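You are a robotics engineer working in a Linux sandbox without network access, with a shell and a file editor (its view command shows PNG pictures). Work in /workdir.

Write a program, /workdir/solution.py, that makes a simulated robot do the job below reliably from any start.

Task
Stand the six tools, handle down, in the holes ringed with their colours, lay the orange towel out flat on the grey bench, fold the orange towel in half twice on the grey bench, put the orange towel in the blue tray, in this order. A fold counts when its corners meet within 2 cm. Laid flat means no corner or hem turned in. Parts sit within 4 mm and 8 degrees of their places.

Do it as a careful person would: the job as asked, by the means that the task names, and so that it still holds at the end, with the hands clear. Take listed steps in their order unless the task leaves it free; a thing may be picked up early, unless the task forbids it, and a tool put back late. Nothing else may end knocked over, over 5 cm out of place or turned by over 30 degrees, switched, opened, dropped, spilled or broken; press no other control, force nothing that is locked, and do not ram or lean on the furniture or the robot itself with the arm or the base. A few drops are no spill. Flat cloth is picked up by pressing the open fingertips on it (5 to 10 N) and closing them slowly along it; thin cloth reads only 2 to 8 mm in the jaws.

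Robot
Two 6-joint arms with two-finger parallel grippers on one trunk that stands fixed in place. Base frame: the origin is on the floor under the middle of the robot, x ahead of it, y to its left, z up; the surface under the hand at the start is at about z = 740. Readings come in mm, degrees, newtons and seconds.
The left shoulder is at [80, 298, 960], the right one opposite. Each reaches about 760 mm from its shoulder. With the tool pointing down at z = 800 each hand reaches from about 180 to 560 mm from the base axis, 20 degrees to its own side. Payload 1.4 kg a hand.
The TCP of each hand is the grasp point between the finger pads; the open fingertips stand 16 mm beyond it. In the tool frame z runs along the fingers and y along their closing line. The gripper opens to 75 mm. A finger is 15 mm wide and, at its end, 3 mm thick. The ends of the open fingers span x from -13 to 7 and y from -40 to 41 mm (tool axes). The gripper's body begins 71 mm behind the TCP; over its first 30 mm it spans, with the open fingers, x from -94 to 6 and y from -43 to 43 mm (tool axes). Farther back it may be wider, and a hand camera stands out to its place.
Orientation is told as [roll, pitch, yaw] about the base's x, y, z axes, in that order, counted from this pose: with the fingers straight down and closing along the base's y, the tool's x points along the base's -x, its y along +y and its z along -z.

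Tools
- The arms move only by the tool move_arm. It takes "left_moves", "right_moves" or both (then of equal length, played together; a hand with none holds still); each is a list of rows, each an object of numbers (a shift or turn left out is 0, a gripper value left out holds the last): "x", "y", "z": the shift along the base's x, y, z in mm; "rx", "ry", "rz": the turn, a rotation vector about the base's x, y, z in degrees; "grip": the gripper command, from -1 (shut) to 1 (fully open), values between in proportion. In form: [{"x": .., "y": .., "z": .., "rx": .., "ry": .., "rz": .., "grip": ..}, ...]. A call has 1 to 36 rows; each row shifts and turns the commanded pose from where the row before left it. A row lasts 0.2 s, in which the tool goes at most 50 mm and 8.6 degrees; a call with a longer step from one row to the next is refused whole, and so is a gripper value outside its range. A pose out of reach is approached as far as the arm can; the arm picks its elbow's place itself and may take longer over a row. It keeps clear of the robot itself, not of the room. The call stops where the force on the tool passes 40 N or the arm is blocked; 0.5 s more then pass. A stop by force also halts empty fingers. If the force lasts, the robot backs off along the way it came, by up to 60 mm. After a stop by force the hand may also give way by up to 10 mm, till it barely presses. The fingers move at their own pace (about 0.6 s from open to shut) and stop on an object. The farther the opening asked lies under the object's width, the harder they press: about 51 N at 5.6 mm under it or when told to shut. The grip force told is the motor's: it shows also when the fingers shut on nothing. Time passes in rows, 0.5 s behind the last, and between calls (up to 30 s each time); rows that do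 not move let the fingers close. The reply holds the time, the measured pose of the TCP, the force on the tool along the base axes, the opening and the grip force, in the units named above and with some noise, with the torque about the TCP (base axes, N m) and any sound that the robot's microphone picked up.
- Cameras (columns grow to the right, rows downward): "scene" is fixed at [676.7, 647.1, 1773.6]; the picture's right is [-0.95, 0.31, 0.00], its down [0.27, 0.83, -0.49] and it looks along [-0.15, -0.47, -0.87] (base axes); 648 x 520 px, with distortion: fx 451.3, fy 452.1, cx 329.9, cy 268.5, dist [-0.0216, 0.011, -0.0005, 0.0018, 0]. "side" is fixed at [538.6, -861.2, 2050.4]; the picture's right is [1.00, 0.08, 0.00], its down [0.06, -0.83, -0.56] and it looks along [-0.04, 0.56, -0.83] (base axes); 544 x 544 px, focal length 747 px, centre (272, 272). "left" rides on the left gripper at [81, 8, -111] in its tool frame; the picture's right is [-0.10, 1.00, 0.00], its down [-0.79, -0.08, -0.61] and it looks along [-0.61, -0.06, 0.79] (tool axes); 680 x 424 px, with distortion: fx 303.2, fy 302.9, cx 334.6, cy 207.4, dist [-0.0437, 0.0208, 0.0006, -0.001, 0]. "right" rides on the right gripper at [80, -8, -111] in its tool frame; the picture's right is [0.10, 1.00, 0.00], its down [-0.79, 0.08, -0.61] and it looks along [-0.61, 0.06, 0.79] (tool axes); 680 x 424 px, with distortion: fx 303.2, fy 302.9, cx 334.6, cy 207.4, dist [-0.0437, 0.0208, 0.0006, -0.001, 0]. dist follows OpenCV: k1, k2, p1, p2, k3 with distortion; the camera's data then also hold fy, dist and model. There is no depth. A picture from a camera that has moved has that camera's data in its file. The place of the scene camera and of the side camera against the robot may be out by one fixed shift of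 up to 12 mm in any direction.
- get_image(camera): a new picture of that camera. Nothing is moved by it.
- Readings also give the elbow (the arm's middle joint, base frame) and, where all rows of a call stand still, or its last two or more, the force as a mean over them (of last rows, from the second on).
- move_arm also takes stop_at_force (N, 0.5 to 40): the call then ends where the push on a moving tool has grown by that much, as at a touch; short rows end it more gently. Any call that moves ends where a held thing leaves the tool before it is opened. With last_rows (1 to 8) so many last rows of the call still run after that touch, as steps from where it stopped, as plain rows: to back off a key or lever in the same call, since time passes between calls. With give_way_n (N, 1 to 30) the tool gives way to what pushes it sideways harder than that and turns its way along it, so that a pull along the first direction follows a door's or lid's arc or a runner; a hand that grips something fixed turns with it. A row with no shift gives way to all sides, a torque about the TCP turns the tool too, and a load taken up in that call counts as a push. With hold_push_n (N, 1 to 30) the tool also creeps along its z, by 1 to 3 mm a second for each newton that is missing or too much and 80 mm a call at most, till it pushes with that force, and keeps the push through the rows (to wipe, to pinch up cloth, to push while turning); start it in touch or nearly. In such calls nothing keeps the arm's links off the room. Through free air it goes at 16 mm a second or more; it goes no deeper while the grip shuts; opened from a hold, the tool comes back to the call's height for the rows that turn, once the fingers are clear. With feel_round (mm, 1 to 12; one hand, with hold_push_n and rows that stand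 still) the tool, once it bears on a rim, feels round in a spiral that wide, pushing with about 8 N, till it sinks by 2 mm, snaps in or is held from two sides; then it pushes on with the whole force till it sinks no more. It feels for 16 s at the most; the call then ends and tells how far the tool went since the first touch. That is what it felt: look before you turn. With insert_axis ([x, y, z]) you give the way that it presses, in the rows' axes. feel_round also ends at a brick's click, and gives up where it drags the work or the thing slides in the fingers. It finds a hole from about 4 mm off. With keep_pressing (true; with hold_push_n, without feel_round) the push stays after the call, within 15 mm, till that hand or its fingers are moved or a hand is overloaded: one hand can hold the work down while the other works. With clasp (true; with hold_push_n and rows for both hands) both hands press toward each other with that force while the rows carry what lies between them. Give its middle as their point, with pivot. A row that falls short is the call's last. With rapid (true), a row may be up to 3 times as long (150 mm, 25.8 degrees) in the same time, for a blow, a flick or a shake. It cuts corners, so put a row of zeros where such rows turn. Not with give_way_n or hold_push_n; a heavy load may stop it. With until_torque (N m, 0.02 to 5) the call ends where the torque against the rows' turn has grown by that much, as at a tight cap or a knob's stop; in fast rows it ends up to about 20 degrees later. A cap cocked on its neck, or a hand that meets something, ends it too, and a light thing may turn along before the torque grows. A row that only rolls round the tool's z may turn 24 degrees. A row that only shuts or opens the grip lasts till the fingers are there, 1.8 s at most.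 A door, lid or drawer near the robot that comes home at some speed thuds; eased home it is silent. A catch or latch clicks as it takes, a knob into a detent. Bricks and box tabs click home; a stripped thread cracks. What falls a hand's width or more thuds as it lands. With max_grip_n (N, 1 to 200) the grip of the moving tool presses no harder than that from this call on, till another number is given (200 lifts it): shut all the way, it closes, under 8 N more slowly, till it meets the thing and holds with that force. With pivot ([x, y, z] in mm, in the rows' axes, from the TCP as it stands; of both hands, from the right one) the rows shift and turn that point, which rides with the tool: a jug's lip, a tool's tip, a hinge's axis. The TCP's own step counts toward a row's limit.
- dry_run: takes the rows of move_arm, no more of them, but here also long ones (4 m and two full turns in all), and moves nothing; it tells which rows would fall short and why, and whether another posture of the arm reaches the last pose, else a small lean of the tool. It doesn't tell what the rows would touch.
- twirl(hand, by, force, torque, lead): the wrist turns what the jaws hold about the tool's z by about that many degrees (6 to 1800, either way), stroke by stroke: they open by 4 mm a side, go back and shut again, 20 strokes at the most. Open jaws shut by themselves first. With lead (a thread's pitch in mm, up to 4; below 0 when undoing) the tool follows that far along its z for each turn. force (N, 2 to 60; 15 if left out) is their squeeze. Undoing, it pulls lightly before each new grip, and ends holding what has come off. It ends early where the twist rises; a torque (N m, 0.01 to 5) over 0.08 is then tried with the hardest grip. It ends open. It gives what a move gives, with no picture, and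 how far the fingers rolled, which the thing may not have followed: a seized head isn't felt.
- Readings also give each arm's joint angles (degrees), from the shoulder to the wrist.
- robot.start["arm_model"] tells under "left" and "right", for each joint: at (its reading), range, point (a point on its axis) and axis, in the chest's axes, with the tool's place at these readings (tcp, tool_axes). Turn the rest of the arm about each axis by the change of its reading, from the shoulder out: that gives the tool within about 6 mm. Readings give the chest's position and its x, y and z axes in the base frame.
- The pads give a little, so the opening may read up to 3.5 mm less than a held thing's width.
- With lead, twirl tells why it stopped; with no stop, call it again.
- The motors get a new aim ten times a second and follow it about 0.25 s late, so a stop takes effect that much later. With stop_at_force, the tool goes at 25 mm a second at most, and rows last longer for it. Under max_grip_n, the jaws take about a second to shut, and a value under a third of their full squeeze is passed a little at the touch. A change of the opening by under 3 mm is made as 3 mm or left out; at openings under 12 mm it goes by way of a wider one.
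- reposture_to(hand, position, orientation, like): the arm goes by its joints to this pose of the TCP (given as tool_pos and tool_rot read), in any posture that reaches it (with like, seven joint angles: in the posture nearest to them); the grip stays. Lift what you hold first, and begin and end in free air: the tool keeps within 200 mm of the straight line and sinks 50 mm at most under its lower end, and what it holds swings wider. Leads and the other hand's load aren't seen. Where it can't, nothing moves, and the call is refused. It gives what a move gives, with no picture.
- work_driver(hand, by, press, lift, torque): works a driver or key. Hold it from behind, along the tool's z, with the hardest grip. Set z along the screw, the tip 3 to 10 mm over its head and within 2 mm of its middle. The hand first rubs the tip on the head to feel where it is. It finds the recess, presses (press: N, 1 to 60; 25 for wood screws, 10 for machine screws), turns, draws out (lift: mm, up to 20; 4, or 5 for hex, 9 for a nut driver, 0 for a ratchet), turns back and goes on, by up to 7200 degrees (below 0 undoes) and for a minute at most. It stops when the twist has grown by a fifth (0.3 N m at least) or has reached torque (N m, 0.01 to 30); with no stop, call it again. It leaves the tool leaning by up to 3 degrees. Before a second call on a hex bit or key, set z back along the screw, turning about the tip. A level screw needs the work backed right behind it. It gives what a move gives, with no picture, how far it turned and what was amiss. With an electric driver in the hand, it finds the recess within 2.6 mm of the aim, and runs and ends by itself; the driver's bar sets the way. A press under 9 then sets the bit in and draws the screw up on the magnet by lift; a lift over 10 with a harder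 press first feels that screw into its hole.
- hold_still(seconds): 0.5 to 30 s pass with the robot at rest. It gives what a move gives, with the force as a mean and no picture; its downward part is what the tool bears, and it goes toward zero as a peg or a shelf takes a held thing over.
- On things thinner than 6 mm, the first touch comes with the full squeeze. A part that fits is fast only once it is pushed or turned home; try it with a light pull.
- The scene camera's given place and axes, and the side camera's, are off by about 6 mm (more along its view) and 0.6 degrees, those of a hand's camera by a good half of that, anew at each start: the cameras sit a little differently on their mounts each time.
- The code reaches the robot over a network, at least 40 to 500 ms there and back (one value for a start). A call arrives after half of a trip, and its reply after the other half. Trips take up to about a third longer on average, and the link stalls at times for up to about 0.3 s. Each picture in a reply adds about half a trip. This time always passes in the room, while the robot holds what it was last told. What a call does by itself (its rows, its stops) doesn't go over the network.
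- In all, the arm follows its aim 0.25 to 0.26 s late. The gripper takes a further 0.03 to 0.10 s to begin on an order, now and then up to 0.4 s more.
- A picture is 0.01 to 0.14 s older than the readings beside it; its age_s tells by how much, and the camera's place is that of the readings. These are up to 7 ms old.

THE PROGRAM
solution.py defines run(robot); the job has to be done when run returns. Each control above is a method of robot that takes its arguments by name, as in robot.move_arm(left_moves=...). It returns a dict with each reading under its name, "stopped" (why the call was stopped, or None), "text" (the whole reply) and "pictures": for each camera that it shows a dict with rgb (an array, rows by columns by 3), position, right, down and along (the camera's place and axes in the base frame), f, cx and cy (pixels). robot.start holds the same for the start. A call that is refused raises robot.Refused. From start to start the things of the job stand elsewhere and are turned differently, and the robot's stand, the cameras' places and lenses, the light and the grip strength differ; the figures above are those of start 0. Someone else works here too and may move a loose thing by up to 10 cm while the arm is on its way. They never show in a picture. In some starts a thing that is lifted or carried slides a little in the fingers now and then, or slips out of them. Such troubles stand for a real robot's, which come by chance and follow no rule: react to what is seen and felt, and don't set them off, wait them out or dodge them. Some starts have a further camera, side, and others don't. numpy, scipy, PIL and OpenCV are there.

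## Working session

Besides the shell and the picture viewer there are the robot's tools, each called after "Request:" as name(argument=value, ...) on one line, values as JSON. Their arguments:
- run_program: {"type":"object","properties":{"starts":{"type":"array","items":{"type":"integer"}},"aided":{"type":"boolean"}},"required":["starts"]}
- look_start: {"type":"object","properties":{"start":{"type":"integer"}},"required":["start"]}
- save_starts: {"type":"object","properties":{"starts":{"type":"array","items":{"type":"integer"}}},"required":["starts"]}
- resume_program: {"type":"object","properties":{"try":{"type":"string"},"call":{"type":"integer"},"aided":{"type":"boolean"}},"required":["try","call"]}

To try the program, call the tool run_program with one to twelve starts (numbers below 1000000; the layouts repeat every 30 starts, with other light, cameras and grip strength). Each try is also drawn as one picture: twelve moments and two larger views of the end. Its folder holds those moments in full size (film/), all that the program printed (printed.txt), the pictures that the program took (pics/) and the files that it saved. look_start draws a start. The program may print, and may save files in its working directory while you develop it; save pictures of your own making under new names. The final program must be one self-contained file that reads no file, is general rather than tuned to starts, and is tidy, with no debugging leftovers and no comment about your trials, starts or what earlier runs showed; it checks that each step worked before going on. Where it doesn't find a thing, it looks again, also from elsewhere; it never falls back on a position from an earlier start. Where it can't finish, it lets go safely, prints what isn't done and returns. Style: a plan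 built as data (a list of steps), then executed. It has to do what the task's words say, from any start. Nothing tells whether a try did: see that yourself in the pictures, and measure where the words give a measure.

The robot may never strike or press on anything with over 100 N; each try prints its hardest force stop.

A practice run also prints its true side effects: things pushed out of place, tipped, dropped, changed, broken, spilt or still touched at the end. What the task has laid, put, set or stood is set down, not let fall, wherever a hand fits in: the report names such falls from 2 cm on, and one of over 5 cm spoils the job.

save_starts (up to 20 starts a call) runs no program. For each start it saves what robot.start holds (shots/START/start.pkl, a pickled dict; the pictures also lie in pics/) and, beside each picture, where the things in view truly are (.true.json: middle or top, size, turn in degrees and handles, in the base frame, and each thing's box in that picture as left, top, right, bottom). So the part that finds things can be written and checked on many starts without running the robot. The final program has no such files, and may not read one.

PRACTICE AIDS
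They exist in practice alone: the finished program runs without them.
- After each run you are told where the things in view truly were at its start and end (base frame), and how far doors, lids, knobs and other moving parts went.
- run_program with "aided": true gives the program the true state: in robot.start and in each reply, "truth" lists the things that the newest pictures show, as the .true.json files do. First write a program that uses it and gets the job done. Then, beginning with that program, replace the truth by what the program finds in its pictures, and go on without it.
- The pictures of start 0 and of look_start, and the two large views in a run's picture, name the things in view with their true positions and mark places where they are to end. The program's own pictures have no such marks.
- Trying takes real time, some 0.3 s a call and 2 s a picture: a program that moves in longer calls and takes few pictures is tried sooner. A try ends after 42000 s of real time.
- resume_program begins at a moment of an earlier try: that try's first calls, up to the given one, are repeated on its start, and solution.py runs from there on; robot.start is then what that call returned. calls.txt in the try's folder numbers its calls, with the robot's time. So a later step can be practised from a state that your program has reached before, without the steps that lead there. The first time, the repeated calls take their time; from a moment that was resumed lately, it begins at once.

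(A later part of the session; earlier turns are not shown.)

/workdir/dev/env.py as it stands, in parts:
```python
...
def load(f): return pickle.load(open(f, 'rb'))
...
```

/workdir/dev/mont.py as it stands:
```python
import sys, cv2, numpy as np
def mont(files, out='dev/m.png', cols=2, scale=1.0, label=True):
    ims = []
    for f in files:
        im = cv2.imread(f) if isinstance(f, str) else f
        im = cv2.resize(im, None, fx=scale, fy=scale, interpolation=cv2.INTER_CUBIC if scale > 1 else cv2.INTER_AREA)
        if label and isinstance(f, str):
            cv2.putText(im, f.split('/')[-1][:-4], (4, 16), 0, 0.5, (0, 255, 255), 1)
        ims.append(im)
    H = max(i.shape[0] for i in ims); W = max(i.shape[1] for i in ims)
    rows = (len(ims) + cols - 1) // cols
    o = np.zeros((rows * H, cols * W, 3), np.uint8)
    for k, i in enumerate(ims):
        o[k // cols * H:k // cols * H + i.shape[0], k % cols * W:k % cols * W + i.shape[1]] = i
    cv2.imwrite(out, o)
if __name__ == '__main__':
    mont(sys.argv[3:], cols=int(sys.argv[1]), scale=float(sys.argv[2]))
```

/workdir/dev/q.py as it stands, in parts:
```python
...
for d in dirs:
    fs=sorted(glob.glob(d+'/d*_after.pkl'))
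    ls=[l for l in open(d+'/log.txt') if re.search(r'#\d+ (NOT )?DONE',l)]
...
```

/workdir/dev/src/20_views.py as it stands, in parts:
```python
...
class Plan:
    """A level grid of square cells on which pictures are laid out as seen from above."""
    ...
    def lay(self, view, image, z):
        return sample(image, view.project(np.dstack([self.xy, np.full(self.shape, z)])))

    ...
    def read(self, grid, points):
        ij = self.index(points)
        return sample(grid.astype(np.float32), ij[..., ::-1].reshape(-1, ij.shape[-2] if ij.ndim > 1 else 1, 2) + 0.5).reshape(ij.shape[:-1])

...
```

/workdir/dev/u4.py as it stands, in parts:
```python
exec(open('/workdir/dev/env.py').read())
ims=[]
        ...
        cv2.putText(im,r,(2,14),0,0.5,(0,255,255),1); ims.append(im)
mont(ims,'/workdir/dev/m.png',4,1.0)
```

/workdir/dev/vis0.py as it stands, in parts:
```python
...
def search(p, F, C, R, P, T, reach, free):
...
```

```bash
cd /workdir; for s in 125 128; do echo == $s; grep -n -m1 -B22 -A1 "NOT DONE fold the towel in half " runs/083_start$s/log.txt | grep -v "travel\|carry" | cut -c1-260; done; for s in 123 125 138; do echo == $s;  awk '/STEP put the towel in the tray/{f=1} f' runs/083_start$s/log.txt | grep -v "travel\|carry\|anchor" | cut -c1-250 | head -24; done
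```

```text
== 125
296- 693.5 #380   sight left [[2.0, -0.0], [1.0, -12.0], [4.0, 6.0], [-1.0, -6.0]] [296. 152.   0. 216.] 1.0
297- 693.5 #380   corner left 0 [255.5  75.9] [-0.9 -0.8] [80.  0.  0. 80.] 1.0
298- 693.5 #381   sight right [[-2.0, -34.0], [2.0, 11.0], [6.0, 2.0], [-5.0, 8.0]] [256. 200.   0. 184.] 1.0
299- 693.5 #381   corner right 1 [ 245.6 -204.2] [ 1.5 -0.4] [96. 88.  0.  0.] 1.0
300- 698.2 #384   low [1.3 0.9 2.4] [ 0.5 -0.6  3.2] [-3.6 -4.9  2.3] [-0.2  0.3  5.3]
301- 701.6 #385   shut [ 7.1 -1.6  1.7] [-0.8  1.  12.2] 4.5 [11.6 -3.1  2. ] [-1.  -2.1  8.2] 6.7 | [[274,78,747],[273,-200,747],[654,-220,743],[650,76,743]] 0.95
302- 701.6 #385   held [ 22.1 -22.2   1.7] 4.5 [26.7 18.4  2. ] 6.7 | [[650.0,76.0,743.0],[274.0,78.0,747.0],[654.0,-220.0,743.0],[273.0,-200.0,747.0]]
304- 707.0 #387   apex left 3.8 [[497.0, -231.0], [486.0, 67.0]] [[9.0, -4.0], [-15.0, -6.0]] [ 16. 136. 288.  32.] 0.88 lack [5.1 0.7] | [[261,75,911],[254,-203,907],[488,-217,743],[481,79,743]] 0.61
305- 707.0 #388   apex right 4.8 [[492.0, -225.0], [481.0, 75.0]] [[8.0, 2.0], [-15.0, 2.0]] [  8.   0. 296. 128.] 0.97 lack [0.8 3.3] | [[261,76,911],[254,-203,907],[488,-217,743],[481,79,743]] 0.61
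307- 712.3 #391   corner left 3 [485.4  68.8] [ 1.5 -2.3] [ 0.  0. 88. 88.] 1.0
308- 712.3 #391   corner right 2 [ 486.2 -229.1] [-8.2 -0.9] [ 0. 80. 88.  0.] 1.0
310- 715.4 #392   before [ 0.8 -6.1 16.1] 3.8 [ 2.9  7.6 16.9] 4.8 | [[482.0,78.0,743.0],[445.0,81.0,762.0],[488.0,-217.0,743.0],[445.0,-202.0,764.0]]
311- 719.1 #395   down [447.6  60.2] [ 2.3 -3.6 16.3] 3.8 [ 440.2 -202.2] [ 6.1  2.9 16.4] 4.8 gap 239.62 262.56 | [[484.0,78.0,743.0],[446.0,82.0,762.0],[487.0,-218.0,743.0],[449.0,-205.0,762.0]]
314- 730.3 #402    tray rs [ 374.1 -384. ] -1.17 [240. 208. 184. 312.] 0.83
315- 730.3 #402   slab [[281, 73], [279, -229], [483, -230], [489, 74]] [205. 303. 208. 305.] 0.91 lack [0.7 1.8 0.5 7.3] creased 5296.0 | [[486,78,753],[478,-214,752],[489,-215,743],[483,82,743]] 0.53
316- 730.3 #402   slab [[281, 73], [279, -229], [483, -230], [489, 74]] [205. 303. 207. 305.] 0.92 lack [0.4 1.7 0.5 7.1] creased 5296.0 | [[486,78,753],[478,-214,752],[489,-215,743],[483,82,743]] 0.53
317- 730.3 #402   GAPS [37.5  3.5] | [[483.0,82.0,743.0],[486.0,78.0,753.0],[489.0,-215.0,743.0],[478.0,-214.0,752.0]]
318: 730.3 #402 NOT DONE fold the towel in half open 0.53 top 763.0 pairs [292. 293.   5.  11. 296. 297.] by height [[0, 0, 743], [6, -297, 743], [-5, -296, 752], [3, -4, 753]] tray ([376.0, -377.0, 755.0], -90.0) | [[483.0,82.0,743.0],[486.0,78.0,753.0],[489.
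319- 730.3 #402 checkpoint not fold the towel in half
== 128
255- 618.0 #344   sight left [[0.0, 1.0], [-0.0, -1.0], [3.0, -10.0], [4.0, -10.0]] [304. 264.   8. 216.] 0.99
256- 618.0 #344   corner left 0 [234.3  61.4] [-0.3 -0.2] [88.  0.  0. 88.] 1.0
257- 618.0 #345   sight right [[-3.0, -4.0], [-0.0, 6.0], [1.0, 9.0], [-4.0, 8.0]] [264. 208.   0. 120.] 0.96
258- 618.0 #345   corner right 1 [ 226. -219.] [-4.2  7.6] [80. 88.  0.  0.] 0.98
259- 625.5 #350   low [-1.3  4.5  4.5] [-1.4  1.1  9.2] [-2.2 -2.8  1.2] [-1.3  0.1  2.7]
260- 629.0 #351   shut [ 6.2 -1.9  4.5] [-1.5  2.5 10.3] 4.2 [ 6.  -1.9  1. ] [-0.6 -0.6  7.2] 6.3 | [[259,58,752],[252,-216,758],[634,-231,751],[635,62,748]] 0.95
261- 629.0 #351   held [ 21.2 -22.8   4.5] 4.2 [21.  19.2  1. ] 6.3 | [[635.0,62.0,748.0],[259.0,58.0,752.0],[634.0,-231.0,751.0],[252.0,-216.0,758.0]]
263- 634.4 #353   apex left 3.9 [[490.0, -255.0], [488.0, 48.0]] [[3.0, -24.0], [-3.0, -15.0]] [ 16. 136. 312. 136.] 0.9 lack [0.6 3.2] | [[263,58,913],[257,-216,921],[484,-242,751],[490,50,748]] 0.6
264- 634.4 #354   apex right 6.3 [[484.0, -238.0], [488.0, 53.0]] [[-0.0, -7.0], [1.0, -10.0]] [  8.   0. 280. 136.] 0.94 lack [0.5 2.2] | [[263,58,912],[257,-216,921],[484,-242,751],[490,50,748]] 0.6
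266- 639.7 #357   corner left 3 [487.6  50.7] [-0.5 -0.2] [ 0.  0. 88. 80.] 1.0
267- 639.7 #357   corner right 2 [ 479.7 -242.6] [-7.   3.9] [ 0. 80. 88.  0.] 1.0
269- 643.1 #358   before [ 1.8 -3.3 17.8] 3.9 [ 5.6  5.4 17. ] 6.3 | [[491.0,51.0,748.0],[455.0,55.0,767.0],[484.0,-242.0,751.0],[445.0,-224.0,777.0]]
270- 645.7 #360   down [449.6  43.1] [-1.5 -0.9 16. ] 3.9 [ 434.9 -213.2] [ 0.1  1.7 15.5] 6.3 gap 238.6 256.63 | [[490.0,52.0,749.0],[452.0,57.0,765.0],[484.0,-242.0,752.0],[442.0,-227.0,776.0]]
273- 654.0 #367    tray rs [ 485.7 -409.7] 0.18 [208. 296. 232. 312.] 0.94
274- 654.0 #367   slab [[281, 53], [274, -239], [480, -242], [490, 54]] [207. 293. 209. 297.] 0.93 lack [0.7 1.4 2.6 6.6] creased 1312.0 | [[493,59,753],[482,-233,752],[485,-242,748],[491,52,747]] 0.52
275- 654.0 #367   slab [[282, 52], [274, -239], [480, -242], [490, 56]] [206. 292. 208. 299.] 0.93 lack [0.8 1.5 2.6 6.7] creased 1312.0 | [[493,59,753],[482,-233,752],[485,-242,748],[491,52,747]] 0.52
276- 654.0 #367   GAPS [23.9  2.7] | [[491.0,52.0,747.0],[493.0,59.0,753.0],[485.0,-242.0,748.0],[482.0,-233.0,752.0]]
277: 654.0 #367 NOT DONE fold the towel in half open 0.52 top 759.0 pairs [292. 301.   7.   9. 285. 294.] by height [[0, 0, 747], [-6, -294, 748], [-9, -285, 752], [2, 7, 753]] tray ([488.0, -415.0, 755.0], -91.0) | [[491.0,52.0,747.0],[493.0,59.0,753.0],[485.
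278- 654.0 #367 checkpoint not fold the towel in half
== 123
1054.7 #573 STEP put the towel in the tray
1061.2 #575   sight right [[7.0, -11.0], [9.0, -2.0], [-1.0, 2.0], [-4.0, -17.0]] [192.  96. 136. 112.] 0.97
1061.2 #575   corner right 2 [ 471.9 -172.7] [-0.1 -0.1] [ 0. 80. 80.  0.] 0.91
1064.6 #577   low [1.5 0.6 2.3] [-0.6 -1.1  1.2]
1068.1 #578   shut [ 2.4 -5.4  0.8] [-4.2 -1.  10.2] 7.9 | [[452,-153,749],[458,-162,777],[467,-150,767],[464,-148,756]] 0.26
1068.1 #578   HELD 7.9 [37.4  7.8  0.8] [[-9.0, -6.0, 8.0], [-14.0, -18.0, 15.0], [-20.0, -4.0, 36.0], [-17.0, -19.0, 26.0]]
1073.0 #579   HUNG 7.7 [[-6.0, -2.0, 3.0], [-8.0, -14.0, 12.0], [-9.0, 3.0, 31.0], [-9.0, -13.0, 23.0]]
1078.6 #580   IN 7.7 [192.2  -0.5 269.9] [[195.0, -1.0, 278.0], [190.0, -10.0, 289.0], [183.0, 5.0, 304.0], [186.0, -12.0, 299.0]]
1078.6 #583    tray rss [ 574.5 -389.2] -0.42 [280. 304. 248. 296.] 0.69
1085.4 #584   IN 7.7 [ 8.9 -3.4 17.9] [[16.0, -7.0, 25.0], [13.0, -18.0, 34.0], [7.0, -9.0, 53.0], [10.0, -23.0, 44.0]]
1094.7 #591    tray rs [ 564.9 -382.6] -0.25 [232. 288. 240. 328.] 0.92
1094.7 #591    tray rs [ 564.9 -382.6] -0.25 [232. 288. 240. 328.] 0.92
1100.1 #594    tray r [ 562.5 -391. ] 0.42 [144. 200. 240. 200.] 0.99
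1100.1 #594   in tray 30004.0 [158.5 207.7] 0.91 -30.89 [14.9  7.5  0. ] 7.23 [ 562.5 -391.   740. ] 0.17 | [[500,-449,747],[495,-452,773],[504,-465,763],[507,-458,755]] 0.26
1100.1 #594   TRAY GAP 13.74 | [[500.0,-449.0,747.0],[507.0,-458.0,755.0],[495.0,-452.0,773.0],[504.0,-465.0,763.0]]
1100.1 #594 DONE put the towel in the tray open 0.26 top 778.0 pairs [ 6. 16. 11. 16. 13.  8.] by height [[0, 0, 747], [7, -9, 755], [4, -16, 763], [-5, -3, 773]] tray ([573.0, -388.0, 755.0], -90.0) | [[500.0,-449.0,747.0],[507.0,-458.0,755.0],[495.
1100.1 #594 checkpoint put the towel in the tray
1100.1 #594 STEP put the tray back
1100.1 #594 checkpoint put the tray back
1100.1 #594 STEP see that all tools stand
1105.9 #596   STANDS red 0.97 [(0, 760.0)]
1105.9 #596   STANDS blue 0.92 [(0, 760.0)]
1105.9 #596   STANDS yellow 0.93 [(3, 759.0)]
1105.9 #596   STANDS green 0.89 [(0, 760.0)]
== 125
1076.4 #584 STEP put the towel in the tray
1082.7 #586   sight right [[2.0, -29.0], [9.0, 2.0], [-1.0, -1.0], [-7.0, -38.0]] [160.  96. 160. 112.] 1.0
1082.7 #586   corner right 2 [ 454.6 -196.1] [-0.8 -0.5] [ 0. 88. 88.  0.] 1.0
1088.4 #590   low [2.9 0.  3.9] [-1.8  0.3  0.7]
1091.8 #591   shut [ 1.8 -7.4  1.5] [-3.  -1.5 11.7] 6.1 | [[447,-171,743],[433,-175,775],[436,-169,764],[450,-155,755]] 0.26
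1091.8 #591   HELD 6.1 [35.7  8.4  1.5] [[-10.0, -15.0, 2.0], [2.0, -26.0, 14.0], [-6.0, -1.0, 34.0], [-3.0, -7.0, 23.0]]
1096.7 #592   HUNG 5.4 [[-32.0, 113.0, -239.0], [5.0, -19.0, 12.0], [3.0, 10.0, 28.0], [4.0, 2.0, 18.0]]
1100.8 #593   IN 5.1 [187.3   2.4 271.5] [[249.0, 133.0, 42.0], [195.0, -7.0, 279.0], [192.0, 13.0, 298.0], [192.0, 12.0, 288.0]]
1100.8 #596    tray rss [ 283.  -391.4] 0.65 [ 56. 280. 272. 224.] 0.74
1106.7 #597   IN 5.1 [-3.1 -2.7 12.7] [[244.0, 62.0, 18.0], [12.0, -19.0, 17.0], [7.0, -1.0, 38.0], [9.0, -0.0, 28.0]]
1117.1 #604    tray rs [ 282.9 -380.4] -1.69 [ 56. 304. 240. 200.] 0.95
1117.1 #604    tray rs [ 282.9 -380.4] -1.69 [ 56. 304. 240. 200.] 0.95
1117.1 #605    tray r [ 278.9 -384.6] -0.51 [  0.   0.  72. 104.] 0.93
1117.1 #605   in tray 4224.0 [ 53.8 117.6] 0.67 42.72 [ 34.2 129.5   0. ] -21.97 [ 278.9 -384.6  740. ] -0.41 | [[333,-222,761],[195,-445,767],[196,-456,750],[221,-457,747]] 0.32
1117.1 #605   TRAY GAP 15.7 | [[333.0,-222.0,761.0],[221.0,-457.0,747.0],[195.0,-445.0,767.0],[196.0,-456.0,750.0]]
1117.1 #605 NOT DONE put the towel in the tray open 0.32 top 798.0 pairs [262. 271. 260.  11.  29.  25.] by height [[0, 0, 747], [-25, 1, 750], [112, 235, 761], [-26, 12, 767]] tray ([283.0, -377.0, 755.0], -89.0) | [[333.0,-222.0,761.0],[221.0,-457.
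1117.1 #605 checkpoint not put the towel in the tray
1123.8 #607 LEFT ['put the towel in the tray', 'put the tray back', 'see that all tools stand'] open 0.32 top 798.0 pairs [262. 271. 260.  11.  29.  25.] by height [[0, 0, 747], [-25, 1, 750], [112, 235, 761], [-26, 12, 767]] tray ([283.0, -377.0, 75
== 138
1109.8 #648 STEP put the towel in the tray
1116.4 #650   sight right [[8.0, -10.0], [-2.0, -5.0], [-1.0, 3.0], [3.0, -44.0]] [176.  96. 152. 112.] 0.98
1116.4 #650   corner right 2 [ 505.8 -137.8] [0.6 1.5] [ 0. 88. 80.  0.] 1.0
1120.7 #653   low [ 0.7 -1.8  4.5] [-0.7 -0.5  2. ]
1124.0 #654   shut [ 6.1 -4.5  2.8] [-3.5 -1.3  9.1] 7.4 | [[475,-141,753],[491,-133,767],[481,-143,772],[470,-148,745]] 0.26
1124.0 #654   HELD 7.4 [35.5  5.3  2.8] [[-16.0, 26.0, 2.0], [-15.0, 18.0, 10.0], [-21.0, 15.0, 29.0], [-21.0, 1.0, 24.0]]
1129.1 #655   HUNG 7.0 [[-4.0, 118.0, -238.0], [-10.0, 15.0, 8.0], [-9.0, 17.0, 26.0], [-11.0, 2.0, 27.0]]
1134.7 #656   IN 6.7 [187.9   2.7 269.8] [[233.0, 47.0, 30.0], [162.0, 4.0, 280.0], [156.0, 3.0, 298.0], [155.0, -8.0, 297.0]]
1134.7 #659    tray rss [ 565.6 -390. ] 0.09 [264. 304. 264. 192.] 0.92
1140.4 #660   IN 6.7 [ 6.9 -2.5 17.6] [[185.0, 33.0, -1.0], [-15.0, 2.0, 28.0], [-19.0, -3.0, 46.0], [-21.0, -13.0, 43.0]]
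1149.5 #667    tray rs [ 565.4 -393. ] -0.39 [248. 120. 160. 264.] 0.97
1149.5 #667    tray rs [ 565.4 -393. ] -0.39 [248. 120. 160. 264.] 0.97
1154.2 #670    tray r [ 570.4 -391.1] 0.95 [208. 200. 224.  96.] 0.99
1154.2 #670   in tray 35420.0 [197.  243.1] 0.74 35.35 [-3.7 41.4  0. ] -3.62 [ 570.4 -391.1  740. ] 0.81 | [[461,-467,747],[463,-478,763],[460,-464,782],[596,-284,743]] 0.32
1154.2 #670   TRAY GAP 23.94 | [[596.0,-284.0,743.0],[461.0,-467.0,747.0],[460.0,-464.0,782.0],[463.0,-478.0,763.0]]
1154.2 #670 NOT DONE put the towel in the tray open 0.32 top 794.0 pairs [ 11.   3. 227.  14. 235. 226.] by height [[0, 0, 743], [-135, -183, 747], [-133, -194, 763], [-136, -180, 782]] tray ([562.0, -407.0, 755.0], -92.0) | [[596.0,-284.0,743.0],[46
1154.2 #670 checkpoint not put the towel in the tray
1159.5 #672 LEFT ['put the towel in the tray', 'put the tray back', 'see that all tools stand'] open 0.32 top 794.0 pairs [ 11.   3. 227.  14. 235. 226.] by height [[0, 0, 743], [-135, -183, 747], [-133, -194, 763], [-136, -180, 782]] tray ([562.0, -
```

```bash
cd /workdir; for f in runs/0[5-9]*/log.txt; do grep -A2 "  HELD" $f | grep "HELD\|HUNG" | sed "s|^|$(dirname $f | cut -d/ -f2) |" | cut -c1-190 | sed 's/\.0//g'; done | tail -90
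```

```text
068_start100  400.6 #215   HELD 8.2 [37.7 -1.2  5.3] [[1, 15, 4], [-1, 6, 10], [-2, 17, 32], [-8, 15, 33]]
068_start100  405.5 #216   HUNG 8 [[1, 14, 2], [-1, 7, 12], [-2, 25, 27], [-8, 24, 29]]
068_start107  428.5 #231   HELD 7.6 [34.8 -1.   5.8] [[-36, 20, -3], [-12, 17, 12], [-7, 16, 34], [-11, -6, 9]]
068_start107  433.5 #232   HUNG 7.2 [[-83, 61, -256], [-10, 18, 7], [-4, 26, 24], [-9, -4, 10]]
068_start109  386.5 #209   HELD 8.6 [40.2  4.  -0.2] [[5, -11, 10], [4, -20, 13], [-6, -16, 29], [1, -23, 19]]
068_start109  391.4 #210   HUNG 8.2 [[6, -2, 0], [6, -12, 5], [0, -4, 22], [4, -12, 12]]
068_start90  491.4 #256   HELD 9 [40.6 -1.4  3. ] [[-1, 0, 7], [-3, -4, 16], [-6, 8, 43], [-5, -5, 21]]
068_start90  496.1 #257   HUNG 8.6 [[-1, 2, 1], [-3, -0, 12], [-3, 19, 35], [-4, 1, 17]]
068_start92  619.5 #327   HELD 8.8 [38.3 -1.9  3.2] [[-9, 22, 11], [-10, 12, 12], [-11, 9, 37], [-14, 6, 29]]
068_start92  624.2 #328   HUNG 8.6 [[-6, 21, 8], [-7, 12, 11], [-7, 15, 36], [-11, 10, 29]]
068_start96  454.3 #212   HELD 7.8 [35.3  1.5  3.9] [[-4, 10, 6], [-5, -1, 10], [-3, -1, 23], [-6, 8, 26]]
068_start96  459.4 #213   HUNG 7.8 [[-2, 12, 2], [-3, 2, 9], [-1, 6, 21], [-3, 15, 22]]
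068_start97  436.8 #219   HELD 8.7 [38.5 -1.4  1.3] [[-15, 9, 13], [-15, -1, 14], [-19, 0, 32], [-22, -1, 26]]
068_start97  441.9 #220   HUNG 8.4 [[-9, 11, 8], [-9, 2, 12], [-7, 7, 29], [-12, 5, 25]]
068_start99  432.5 #205   HELD 8.6 [ 24.5 -31.1  -0.7] [[-3, 9, 9], [-4, 4, 13], [-9, -2, 37], [-11, -4, 26]]
068_start99  438.2 #206   HUNG 8.2 [[-5, 5, 2], [-5, 1, 6], [-4, -3, 30], [-8, -5, 21]]
069_start109  387.8 #210   HELD 8.7 [36.3  5.3 -2.4] [[6, -16, 7], [1, -23, 12], [-18, -13, 39], [-3, -25, 17]]
069_start109  392.7 #211   HUNG 8.6 [[5, -8, -1], [8, -15, 7], [21, -0, 32], [10, -16, 14]]
070_start109  386.6 #209   HELD 8 [35.7  2.6  0.4] [[5, -9, 10], [3, -17, 12], [-3, -17, 31], [-4, -23, 29]]
070_start109  391.5 #210   HUNG 7.8 [[8, -1, -0], [7, -9, 4], [6, -7, 23], [4, -13, 21]]
071_start109  386.7 #209   HELD 7.8 [36.5  1.8  0.6] [[4, -9, 8], [2, -18, 10], [-2, -17, 26], [-4, -24, 23]]
071_start109  391.6 #210   HUNG 6.7 [[-74, 105, -229], [8, -10, 3], [7, -6, 19], [5, -13, 17]]
072_start109  386.7 #209   HELD 8.2 [39.4  3.2 -0.8] [[4, -11, 9], [2, -20, 13], [-8, -17, 32], [-7, -28, 28]]
072_start109  391.6 #210   HUNG 7.6 [[7, -4, 0], [8, -12, 5], [12, -6, 25], [8, -18, 23]]
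073_start109  386.7 #209   HELD 7.8 [36.1  3.   0.4] [[5, -10, 10], [3, -18, 12], [-2, -19, 31], [-4, -24, 28]]
073_start109  391.6 #210   HUNG 7.6 [[7, -2, -1], [7, -10, 4], [6, -8, 23], [4, -13, 21]]
079_start107  429.4 #227   HELD 8.3 [35.6  3.7  3.7] [[-13, 9, 4], [-17, 1, 11], [-19, 3, 24], [-23, -8, 25]]
079_start107  434.3 #228   HUNG 8.3 [[-7, 8, 2], [-9, 1, 11], [-7, 7, 24], [-11, -3, 29]]
080_start107  429.4 #228   HELD 8.3 [36.8  4.8  3.7] [[-13, 8, 4], [-16, 5, 10], [-20, 7, 24], [-23, -4, 24]]
080_start107  434.3 #229   HUNG 7.9 [[-7, 7, 1], [-9, 6, 8], [-9, 11, 21], [-12, 1, 26]]
081_start107  427.7 #227   HELD 8.6 [36.8  4.1  4. ] [[-14, 7, 6], [-17, -1, 12], [-18, -1, 24], [-23, -8, 23]]
081_start107  432.6 #228   HUNG 8.6 [[-8, 5, 5], [-9, -1, 13], [-6, 2, 24], [-11, -5, 27]]
082_start107  431.1 #229   HELD 9 [37.2  2.9  4.2] [[-14, 4, 3], [-16, -4, 8], [-20, 7, 25], [-23, -4, 26]]
082_start107  436 #230   HUNG 8.3 [[-8, 3, 2], [-9, -3, 9], [-8, 11, 23], [-12, 2, 24]]
083_start123 1068.1 #578   HELD 7.9 [37.4  7.8  0.8] [[-9, -6, 8], [-14, -18, 15], [-20, -4, 36], [-17, -19, 26]]
083_start123 1073 #579   HUNG 7.7 [[-6, -2, 3], [-8, -14, 12], [-9, 3, 31], [-9, -13, 23]]
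083_start125 1091.8 #591   HELD 6.1 [35.7  8.4  1.5] [[-10, -15, 2], [2, -26, 14], [-6, -1, 34], [-3, -7, 23]]
083_start125 1096.7 #592   HUNG 5.4 [[-32, 113, -239], [5, -19, 12], [3, 10, 28], [4, 2, 18]]
083_start138 1124 #654   HELD 7.4 [35.5  5.3  2.8] [[-16, 26, 2], [-15, 18, 10], [-21, 15, 29], [-21, 1, 24]]
083_start138 1129.1 #655   HUNG 7 [[-4, 118, -238], [-10, 15, 8], [-9, 17, 26], [-11, 2, 27]]
```

```bash
cd /workdir; cat dev/s2.py | head -40; for s in 123 125 128 138; do echo == $s; grep "GAPS\|  held\|  down .*gap\|STEP fold" runs/083_start$s/log.txt | cut -c1-250 | sed 's/\.0//g'; done
```

```text
import sys,re,glob,numpy as np,json
np.set_printoptions(precision=0,suppress=True,linewidth=200)
num=lambda s:np.array([float(x) for x in re.findall(r'-?\d+\.?\d*',s)])
I=lambda a:str(np.round(a).astype(int).tolist()).replace(' ','')
for which in (1,2):
  print('FOLD',which)
  for run in sys.argv[1:]:
   for d in sorted(glob.glob(f'/workdir/runs/{run}_start*'),key=lambda d:int(d.split('start')[-1])):
    step=None; var=''
    for l in open(d+'/log.txt'):
        m=re.match(r'\s*([\d.]+) #(\d+)\s+(\S+)(.*)',l)
        if not m: continue
        t,n,key,rest=m.groups()
        if key=='STEP': step=1 if rest.endswith('in half') else 2 if rest.endswith('again') else None; got={}
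        if key=='FOLDVAR': var=rest
        if step!=which: continue
        if key in('held','down'): h,c=rest.split('|'); got[key]=num(h),np.array(json.loads(c))
        if key in('DONE','NOT') and 'down' in got:
            C=np.array(json.loads(rest.split('| ')[-1])); h=got['held'][0]; v,D=got['down']
            tl=np.append(v[0:2]+v[2:4],0); tr=np.append(v[6:8]+v[8:10],0)
            s='%s %s %s held L%s %.1f R%s %.1f miss L%s R%s gap %d>%d'%(d.split('/')[-1].replace('_start',':'),var,key[0],I(h[:2]),h[3],I(h[4:6]),h[7],I(v[2:4]),I(v[8:10]),v[12],v[13])
            if which==1: s+=' | down A%s B%s | end A%s B%s'%(I(D[1]-[*D[0,:2],740]),I(D[3]-[*D[2,:2],740]),I(C[1]-[*C[0,:2],740]),I(C[3]-[*C[2,:2],740]))
            else: s+=' | down B2%s B1%s | end A2%s B2%s B1%s'%(I(D[3]-[*D[0,:2],740]),I(D[2]-[*D[0,:2],740]),I(C[1,:2]-C[0,:2]),I(C[3]-[*C[0,:2],740]),I(C[2]-[*C[0,:2],740]))
            print(s)
== 123
 568.7 #317 STEP fold the towel in half
 582.5 #324   held [ 21.6 -24.4   4. ] 4.2 [24.  22.6  1. ] 4.4 | [[641,90,747],[266,87,747],[643,-204,747],[263,-195,768]]
 599.9 #334   down [450.4  73.4] [-0.6 -1.5 16.3] 4 [ 437.8 -179.2] [ 1.   2.  15.8] 3.7 gap 239.7 252.95 | [[492,84,747],[457,92,760],[490,-210,748],[448,-195,786]]
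 609 #341   GAPS [16.8  4.7] | [[496,83,748],[500,89,755],[489,-212,743],[492,-203,748]]
 641.6 #357 STEP fold the towel in half again
 656.8 #365   held [ 41.5 -24.4   5.6] 11.2 [39.3 23.3  1.6] 7 | [[537,-171,748],[543,-175,755],[288,-144,756],[289,-139,778]]
 671.7 #375   down [441.7 -16.7] [ 0.  -0.4 23.4] 9.5 [ 432.1 -158.3] [ 1.1  0.9 24. ] 6.6 gap 139.73 141.96 | [[487,-173,746],[493,-177,754],[443,-170,781],[450,-165,803]]
 679.9 #382   GAPS [31.6] | [[487,-173,744],[493,-177,750],[465,-177,773],[496,-181,761]]
 942.7 #509 STEP fold the towel in half
 959.1 #518   held [ 21.1 -20.    3.5] 3.1 [21.9 25.2  0.7] 4 | [[665,86,748],[287,81,764],[663,-209,743],[284,-186,757]]
 974.2 #526   down [444.1  73.3] [ 1.1 -1.1 17.3] 2.9 [ 430.2 -178.2] [ 1.5  1.1 15.9] 4 gap 240.1 251.84 | [[492,84,749],[453,86,778],[483,-212,743],[440,-187,774]]
 983 #533   GAPS [15.5  4.5] | [[495,82,743],[490,87,753],[483,-212,743],[480,-195,751]]
1014.8 #548 STEP fold the towel in half again
1031.3 #557   held [ 40.  -24.6   5.9] 12.1 [47.6 26.7  2.3] 6.6 | [[548,-164,743],[554,-158,753],[306,-149,754],[304,-145,753]]
1045.1 #566   down [431.8   5.7] [-1.3 -1.5 23.4] 7.7 [ 419.7 -147.3] [ 0.3  1.2 23.1] 6.6 gap 1481 153.51 | [[470,-171,743],[477,-164,754],[432,-160,776],[429,-156,776]]
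1054.7 #573   GAPS [11.6] | [[471,-170,743],[478,-163,751],[467,-168,771],[479,-161,766]]
== 125
 688.1 #378 STEP fold the towel in half
 701.6 #385   held [ 22.1 -22.2   1.7] 4.5 [26.7 18.4  2. ] 6.7 | [[650,76,743],[274,78,747],[654,-220,743],[273,-200,747]]
 719.1 #395   down [447.6  60.2] [ 2.3 -3.6 16.3] 3.8 [ 440.2 -202.2] [ 6.1  2.9 16.4] 4.8 gap 239.62 262.56 | [[484,78,743],[446,82,762],[487,-218,743],[449,-205,762]]
 730.3 #402   GAPS [37.5  3.5] | [[483,82,743],[486,78,753],[489,-215,743],[478,-214,752]]
 962 #518 STEP fold the towel in half
 977.6 #527   held [ 22.3 -21.7   2.4] 3.8 [20.4 21.2  1.8] 3.8 | [[645,104,743],[269,55,766],[651,-192,744],[278,-197,770]]
 994.9 #537   down [448.4  72.5] [-1.4 -2.4 16.4] 3.2 [ 441.7 -182.4] [ 2.9  1.1 15.4] 3.2 gap 246.35 254.99 | [[489,87,743],[444,74,781],[484,-205,744],[446,-181,785]]
1005.2 #544   GAPS [13.2 10.3] | [[490,88,743],[477,91,754],[486,-205,744],[490,-190,748]]
1038.1 #560 STEP fold the towel in half again
1051.7 #567   held [ 45.7 -24.7   4.2] 12.5 [43.2 23.9  2.1] 9 | [[529,-169,743],[533,-156,755],[278,-137,751],[280,-142,781]]
1066.4 #577   down [440.2 -19.7] [-1.3 -0.2 23. ] 9.9 [ 407.4 -162. ] [-0.1  0.5 21.9] 7 gap 1385 1466 | [[455,-175,743],[461,-163,754],[403,-170,769],[415,-177,800]]
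1076.4 #584   GAPS [16.3] | [[455,-175,743],[462,-164,749],[444,-183,761],[457,-187,752]]
== 128
 612.5 #342 STEP fold the towel in half
 629 #351   held [ 21.2 -22.8   4.5] 4.2 [21.  19.2  1. ] 6.3 | [[635,62,748],[259,58,752],[634,-231,751],[252,-216,758]]
 645.7 #360   down [449.6  43.1] [-1.5 -0.9 16. ] 3.9 [ 434.9 -213.2] [ 0.1  1.7 15.5] 6.3 gap 238.6 256.63 | [[490,52,749],[452,57,765],[484,-242,752],[442,-227,776]]
 654 #367   GAPS [23.9  2.7] | [[491,52,747],[493,59,753],[485,-242,748],[482,-233,752]]
== 138
 684.6 #404 STEP fold the towel in half
 698.2 #412   held [ 22.7 -22.7   4.8] 4.4 [21.3 26.   0.9] 4.9 | [[646,78,743],[269,73,774],[629,-215,743],[257,-190,743]]
 713.3 #421   down [453.4  85. ] [-0.2 -1.1 15.1] 3.8 [ 439.6 -161.9] [ 0.8  0.2 15.9] 4.8 gap 237.7 247.3 | [[500,83,743],[462,78,787],[470,-212,743],[437,-190,760]]
 721 #428   GAPS [18.4  4.1] | [[500,82,743],[503,93,746],[471,-213,743],[480,-195,758]]
 752.1 #444 STEP fold the towel in half again
 765.1 #451   held [ 42.9 -25.8   6.4] 12 [54.7 26.9  4.8] 4.8 | [[549,-140,743],[561,-140,746],[308,-143,750],[311,-157,763]]
 779.1 #461   down [438.4  21.2] [-0.  -0.  23.2] 11.6 [ 461.6 -112.6] [-0.3  0.3 23.4] 4.6 gap 130.21 135.79 | [[493,-139,743],[506,-137,746],[462,-135,770],[469,-148,781]]
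 788.3 #468   GAPS [20.6] | [[494,-138,743],[507,-137,746],[484,-137,774],[504,-148,752]]
1005.7 #583 STEP fold the towel in half
1020.6 #592   held [ 22.5 -20.2   4.8] 6.3 [23.8 22.9  1.5] 2.7 | [[645,75,743],[271,80,760],[638,-220,743],[260,-178,764]]
1034.8 #600   down [461.1  71.9] [ 0.7 -1.6 17.4] 3.8 [ 444.3 -179.7] [ 1.5  0.8 16. ] 2.7 gap 243.78 252.11 | [[501,66,743],[470,73,770],[480,-226,743],[443,-193,781]]
1042.5 #607   GAPS [19.3  4.1] | [[500,67,743],[500,74,747],[480,-226,743],[483,-208,751]]
1074.1 #623 STEP fold the towel in half again
1088.3 #631   held [ 43.7 -26.1   7.3] 11.6 [39.8 23.6  1.7] 7.4 | [[546,-148,743],[553,-147,748],[295,-155,745],[296,-151,779]]
1102 #641   down [425.4  24.2] [ 2.2 -1.  24.2] 9.3 [ 448.7 -127.8] [ 0.9  0.3 24.6] 6.8 gap 147.8 153.78 | [[481,-155,743],[488,-153,748],[448,-156,770],[457,-150,803]]
1109.8 #648   GAPS [16.6] | [[481,-155,743],[488,-153,748],[491,-155,764],[505,-148,757]]
```

```bash
cd /workdir; grep -h "VARIANT" runs/0[5-8]*/log.txt | cut -c1-260 | sed 's/^ *[0-9.]* #[0-9]* //; s|/[^ ]*||' | tail -40; python3 dev/s2.py 063 064 065 066 067 068 074 075 076 077 078 079 080 081 082 083 | sed -n '/FOLD 2/,$p' | cut -c1-260
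```

```text
VARIANT 58  (10, 68, 3, 8, 0, 250)
VARIANT 59  (8, 70, 18, 6, 18, 250)
VARIANT 60  (6, 75, 30, 4, 34, 250)
VARIANT 61  (6, 75, 42, 3, 40, 250)
VARIANT 62  (10, 70, 14, 9, 18, 250, 42, 10)
VARIANT 63  (10, 70, 3, 10, 18, 250, 42, 10)
VARIANT 64  (10, 70, 14, 9, 18, 235, 75, 0)
VARIANT 65  (10, 70, 14, 9, 18, 250, 42, 10)
VARIANT 66  (10, 70, 3, 10, 18, 250, 42, 10)
VARIANT 67  (10, 70, 14, 9, 18, 235, 75, 0)
VARIANT 69  {'rolls': (14, 45), 'lean': 20, 'hlean': 25, 'hang': (-20, -30, -40, -30, 10, 30)}
VARIANT 70  {'opening': 62, 'depth': 46, 'follow': 27}
VARIANT 71  {'opening': 62, 'depth': 42, 'follow': 34}
VARIANT 72  {'opening': 70, 'depth': 50, 'follow': 34, 'rolls': (14, 38), 'lean': 10, 'hang': (0, -10, -10, 0, 20, 28)}
VARIANT 73  {'opening': 62, 'depth': 46, 'follow': 27, 'release': ((0, 4), (0, 30), (0, 90)), 'low': 20}
VARIANT 74  {'follow': 27, 'depth': 40, 'ends': {'left': (-32, 1, 0), 'right': (-32, -1, 0)}}
VARIANT 75  {'follow': 35, 'depth': 42, 'ends': {'left': (-34, 1, 0), 'right': (-34, -1, 0)}}
VARIANT 76  {'follow': 27, 'depth': 42, 'force': 14, 'ends': {'left': (-32, 1, 0), 'right': (-32, -1, 0)}}
VARIANT 77  {'follow': 27, 'depth': 42, 'tilt': -12, 'ends': {'left': (-32, 1, 0), 'right': (-32, -1, 0)}}
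VARIANT 78  {'follow': 27, 'depth': 50, 'ends': {'left': (-38, 1, 0), 'right': (-38, -1, 0)}}
VARIANT 79  {'release': ((22, 0), (26, 14), (62, 14), (66, 80))}
VARIANT 80  {'opening': 64, 'depth': 56, 'follow': 29, 'ends': {'left': (-42, 1, 0), 'right': (-42, -1, 0)}}
VARIANT 81  {'opening': 64, 'depth': 56, 'follow': 29, 'ends': {'left': (-42, 1, 0), 'right': (-42, -1, 0)}, 'release': ((22, 0), (26, 14), (62, 14), (66, 80))}
VARIANT 82  {'opening': 54, 'depth': 45, 'ends': {'left': (-32, 1, 0), 'right': (-32, -1, 0)}, 'release': ((22, 0), (26, 14), (62, 14), (66, 80))}
FOLD 2
068:90  D held L[34,-27] 7.7 R[28,25] 8.6 miss L[-1,-1] R[1,2] gap 148>156 | down B2[-20,11,49] B1[-24,14,39] | end A2[5,0] B2[8,-1,16] B1[-13,-5,21]
068:92  D held L[34,-26] 7.5 R[28,22] 4.4 miss L[-1,-1] R[1,1] gap 135>143 | down B2[-17,7,49] B1[-19,16,41] | end A2[11,2] B2[16,-2,18] B1[5,13,24]
068:96  D held L[32,-23] 8.0 R[26,22] 5.4 miss L[-1,-2] R[0,1] gap 152>160 | down B2[-15,9,31] B1[-13,20,37] | end A2[15,-2] B2[-4,5,21] B1[2,20,25]
068:97  D held L[32,-25] 8.7 R[32,24] 4.1 miss L[-2,-1] R[1,2] gap 137>145 | down B2[-16,2,45] B1[-20,11,32] | end A2[14,0] B2[14,-3,18] B1[-5,15,28]
068:99  D held L[28,-23] 8.2 R[27,20] 3.9 miss L[1,-2] R[1,0] gap 147>155 | down B2[-16,2,52] B1[-22,10,34] | end A2[8,-1] B2[22,1,17] B1[5,14,25]
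068:100  D held L[35,-25] 8.9 R[30,24] 7.6 miss L[-1,-1] R[2,1] gap 138>146 | down B2[-25,13,37] B1[-23,15,30] | end A2[11,2] B2[5,4,24] B1[-3,10,24]
068:107  D held L[33,-24] 8.6 R[34,27] 6.5 miss L[0,-1] R[0,1] gap 134>142 | down B2[-21,12,41] B1[-26,11,23] | end A2[6,1] B2[30,0,10] B1[-11,7,22]
068:109  D held L[32,-25] 11.8 R[32,24] 7.4 miss L[0,-1] R[2,1] gap 141>149 | down B2[-16,4,46] B1[-19,6,41] | end A2[10,0] B2[14,-1,16] B1[-1,3,22]
083:123  N held L[42,-24] 11.2 R[39,23] 7.0 miss L[0,0] R[1,1] gap 139>141 | down B2[-37,8,63] B1[-44,3,41] | end A2[6,-4] B2[9,-8,21] B1[-22,-4,33]
083:123  D held L[40,-25] 12.1 R[48,27] 6.6 miss L[-1,-2] R[0,1] gap 148>153 | down B2[-41,15,36] B1[-38,11,36] | end A2[7,7] B2[8,9,26] B1[-4,2,31]
083:125  D held L[46,-25] 12.5 R[43,24] 9.0 miss L[-1,0] R[0,0] gap 138>146 | down B2[-40,-2,60] B1[-52,5,29] | end A2[7,11] B2[2,-12,12] B1[-11,-8,21]
083:138  N held L[43,-26] 12.0 R[55,27] 4.8 miss L[0,0] R[0,0] gap 130>135 | down B2[-24,-9,41] B1[-31,4,30] | end A2[13,1] B2[10,-10,12] B1[-10,1,34]
083:138  D held L[44,-26] 11.6 R[40,24] 7.4 miss L[2,-1] R[1,0] gap 147>153 | down B2[-24,5,63] B1[-33,-1,30] | end A2[7,2] B2[24,7,17] B1[10,0,24]
```

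```bash
cd /workdir; cat > /tmp/b3.py <<'EOF'
exec(open('/workdir/dev/env.py').read())
import re
ims=[]
for s in (123,125,128,138):
    d=f'/workdir/runs/083_start{s}'
    steps=[l for l in open(d+'/log.txt') if re.search(r'#\d+ (NOT DONE|DONE) ',l)]
    fs=sorted(glob.glob(d+'/d*_after.pkl'))
    assert len(fs)==len(steps),(len(fs),len(steps))
    for l,f in zip(steps,fs):
        if 'fold the' not in l: continue
        views=load(f); v=[v for v in views if v.name=='right'][0]
        C=np.array(json.loads(l.split('| ')[-1]))
        c=C[2]
        plan=Plan(c[:2]-[170,70],c[:2]+[60,160],0.6)
        im=plan.lay(v,v.rgb,755)[::-1,::-1,::-1].copy()
        im=np.clip(im*1.6,0,255).astype(np.uint8)
        cv2.putText(im,'%d %s %s'%(s,'F2' if 'again' in l else 'F1', 'NOT' if 'NOT' in l else ''),(5,22),0,0.7,(0,255,255),2)
        ims.append(im)
mont(ims,'/workdir/dev/m.png',4,1.0)
EOF
python3 /tmp/b3.py
```

```text
(no output)
```

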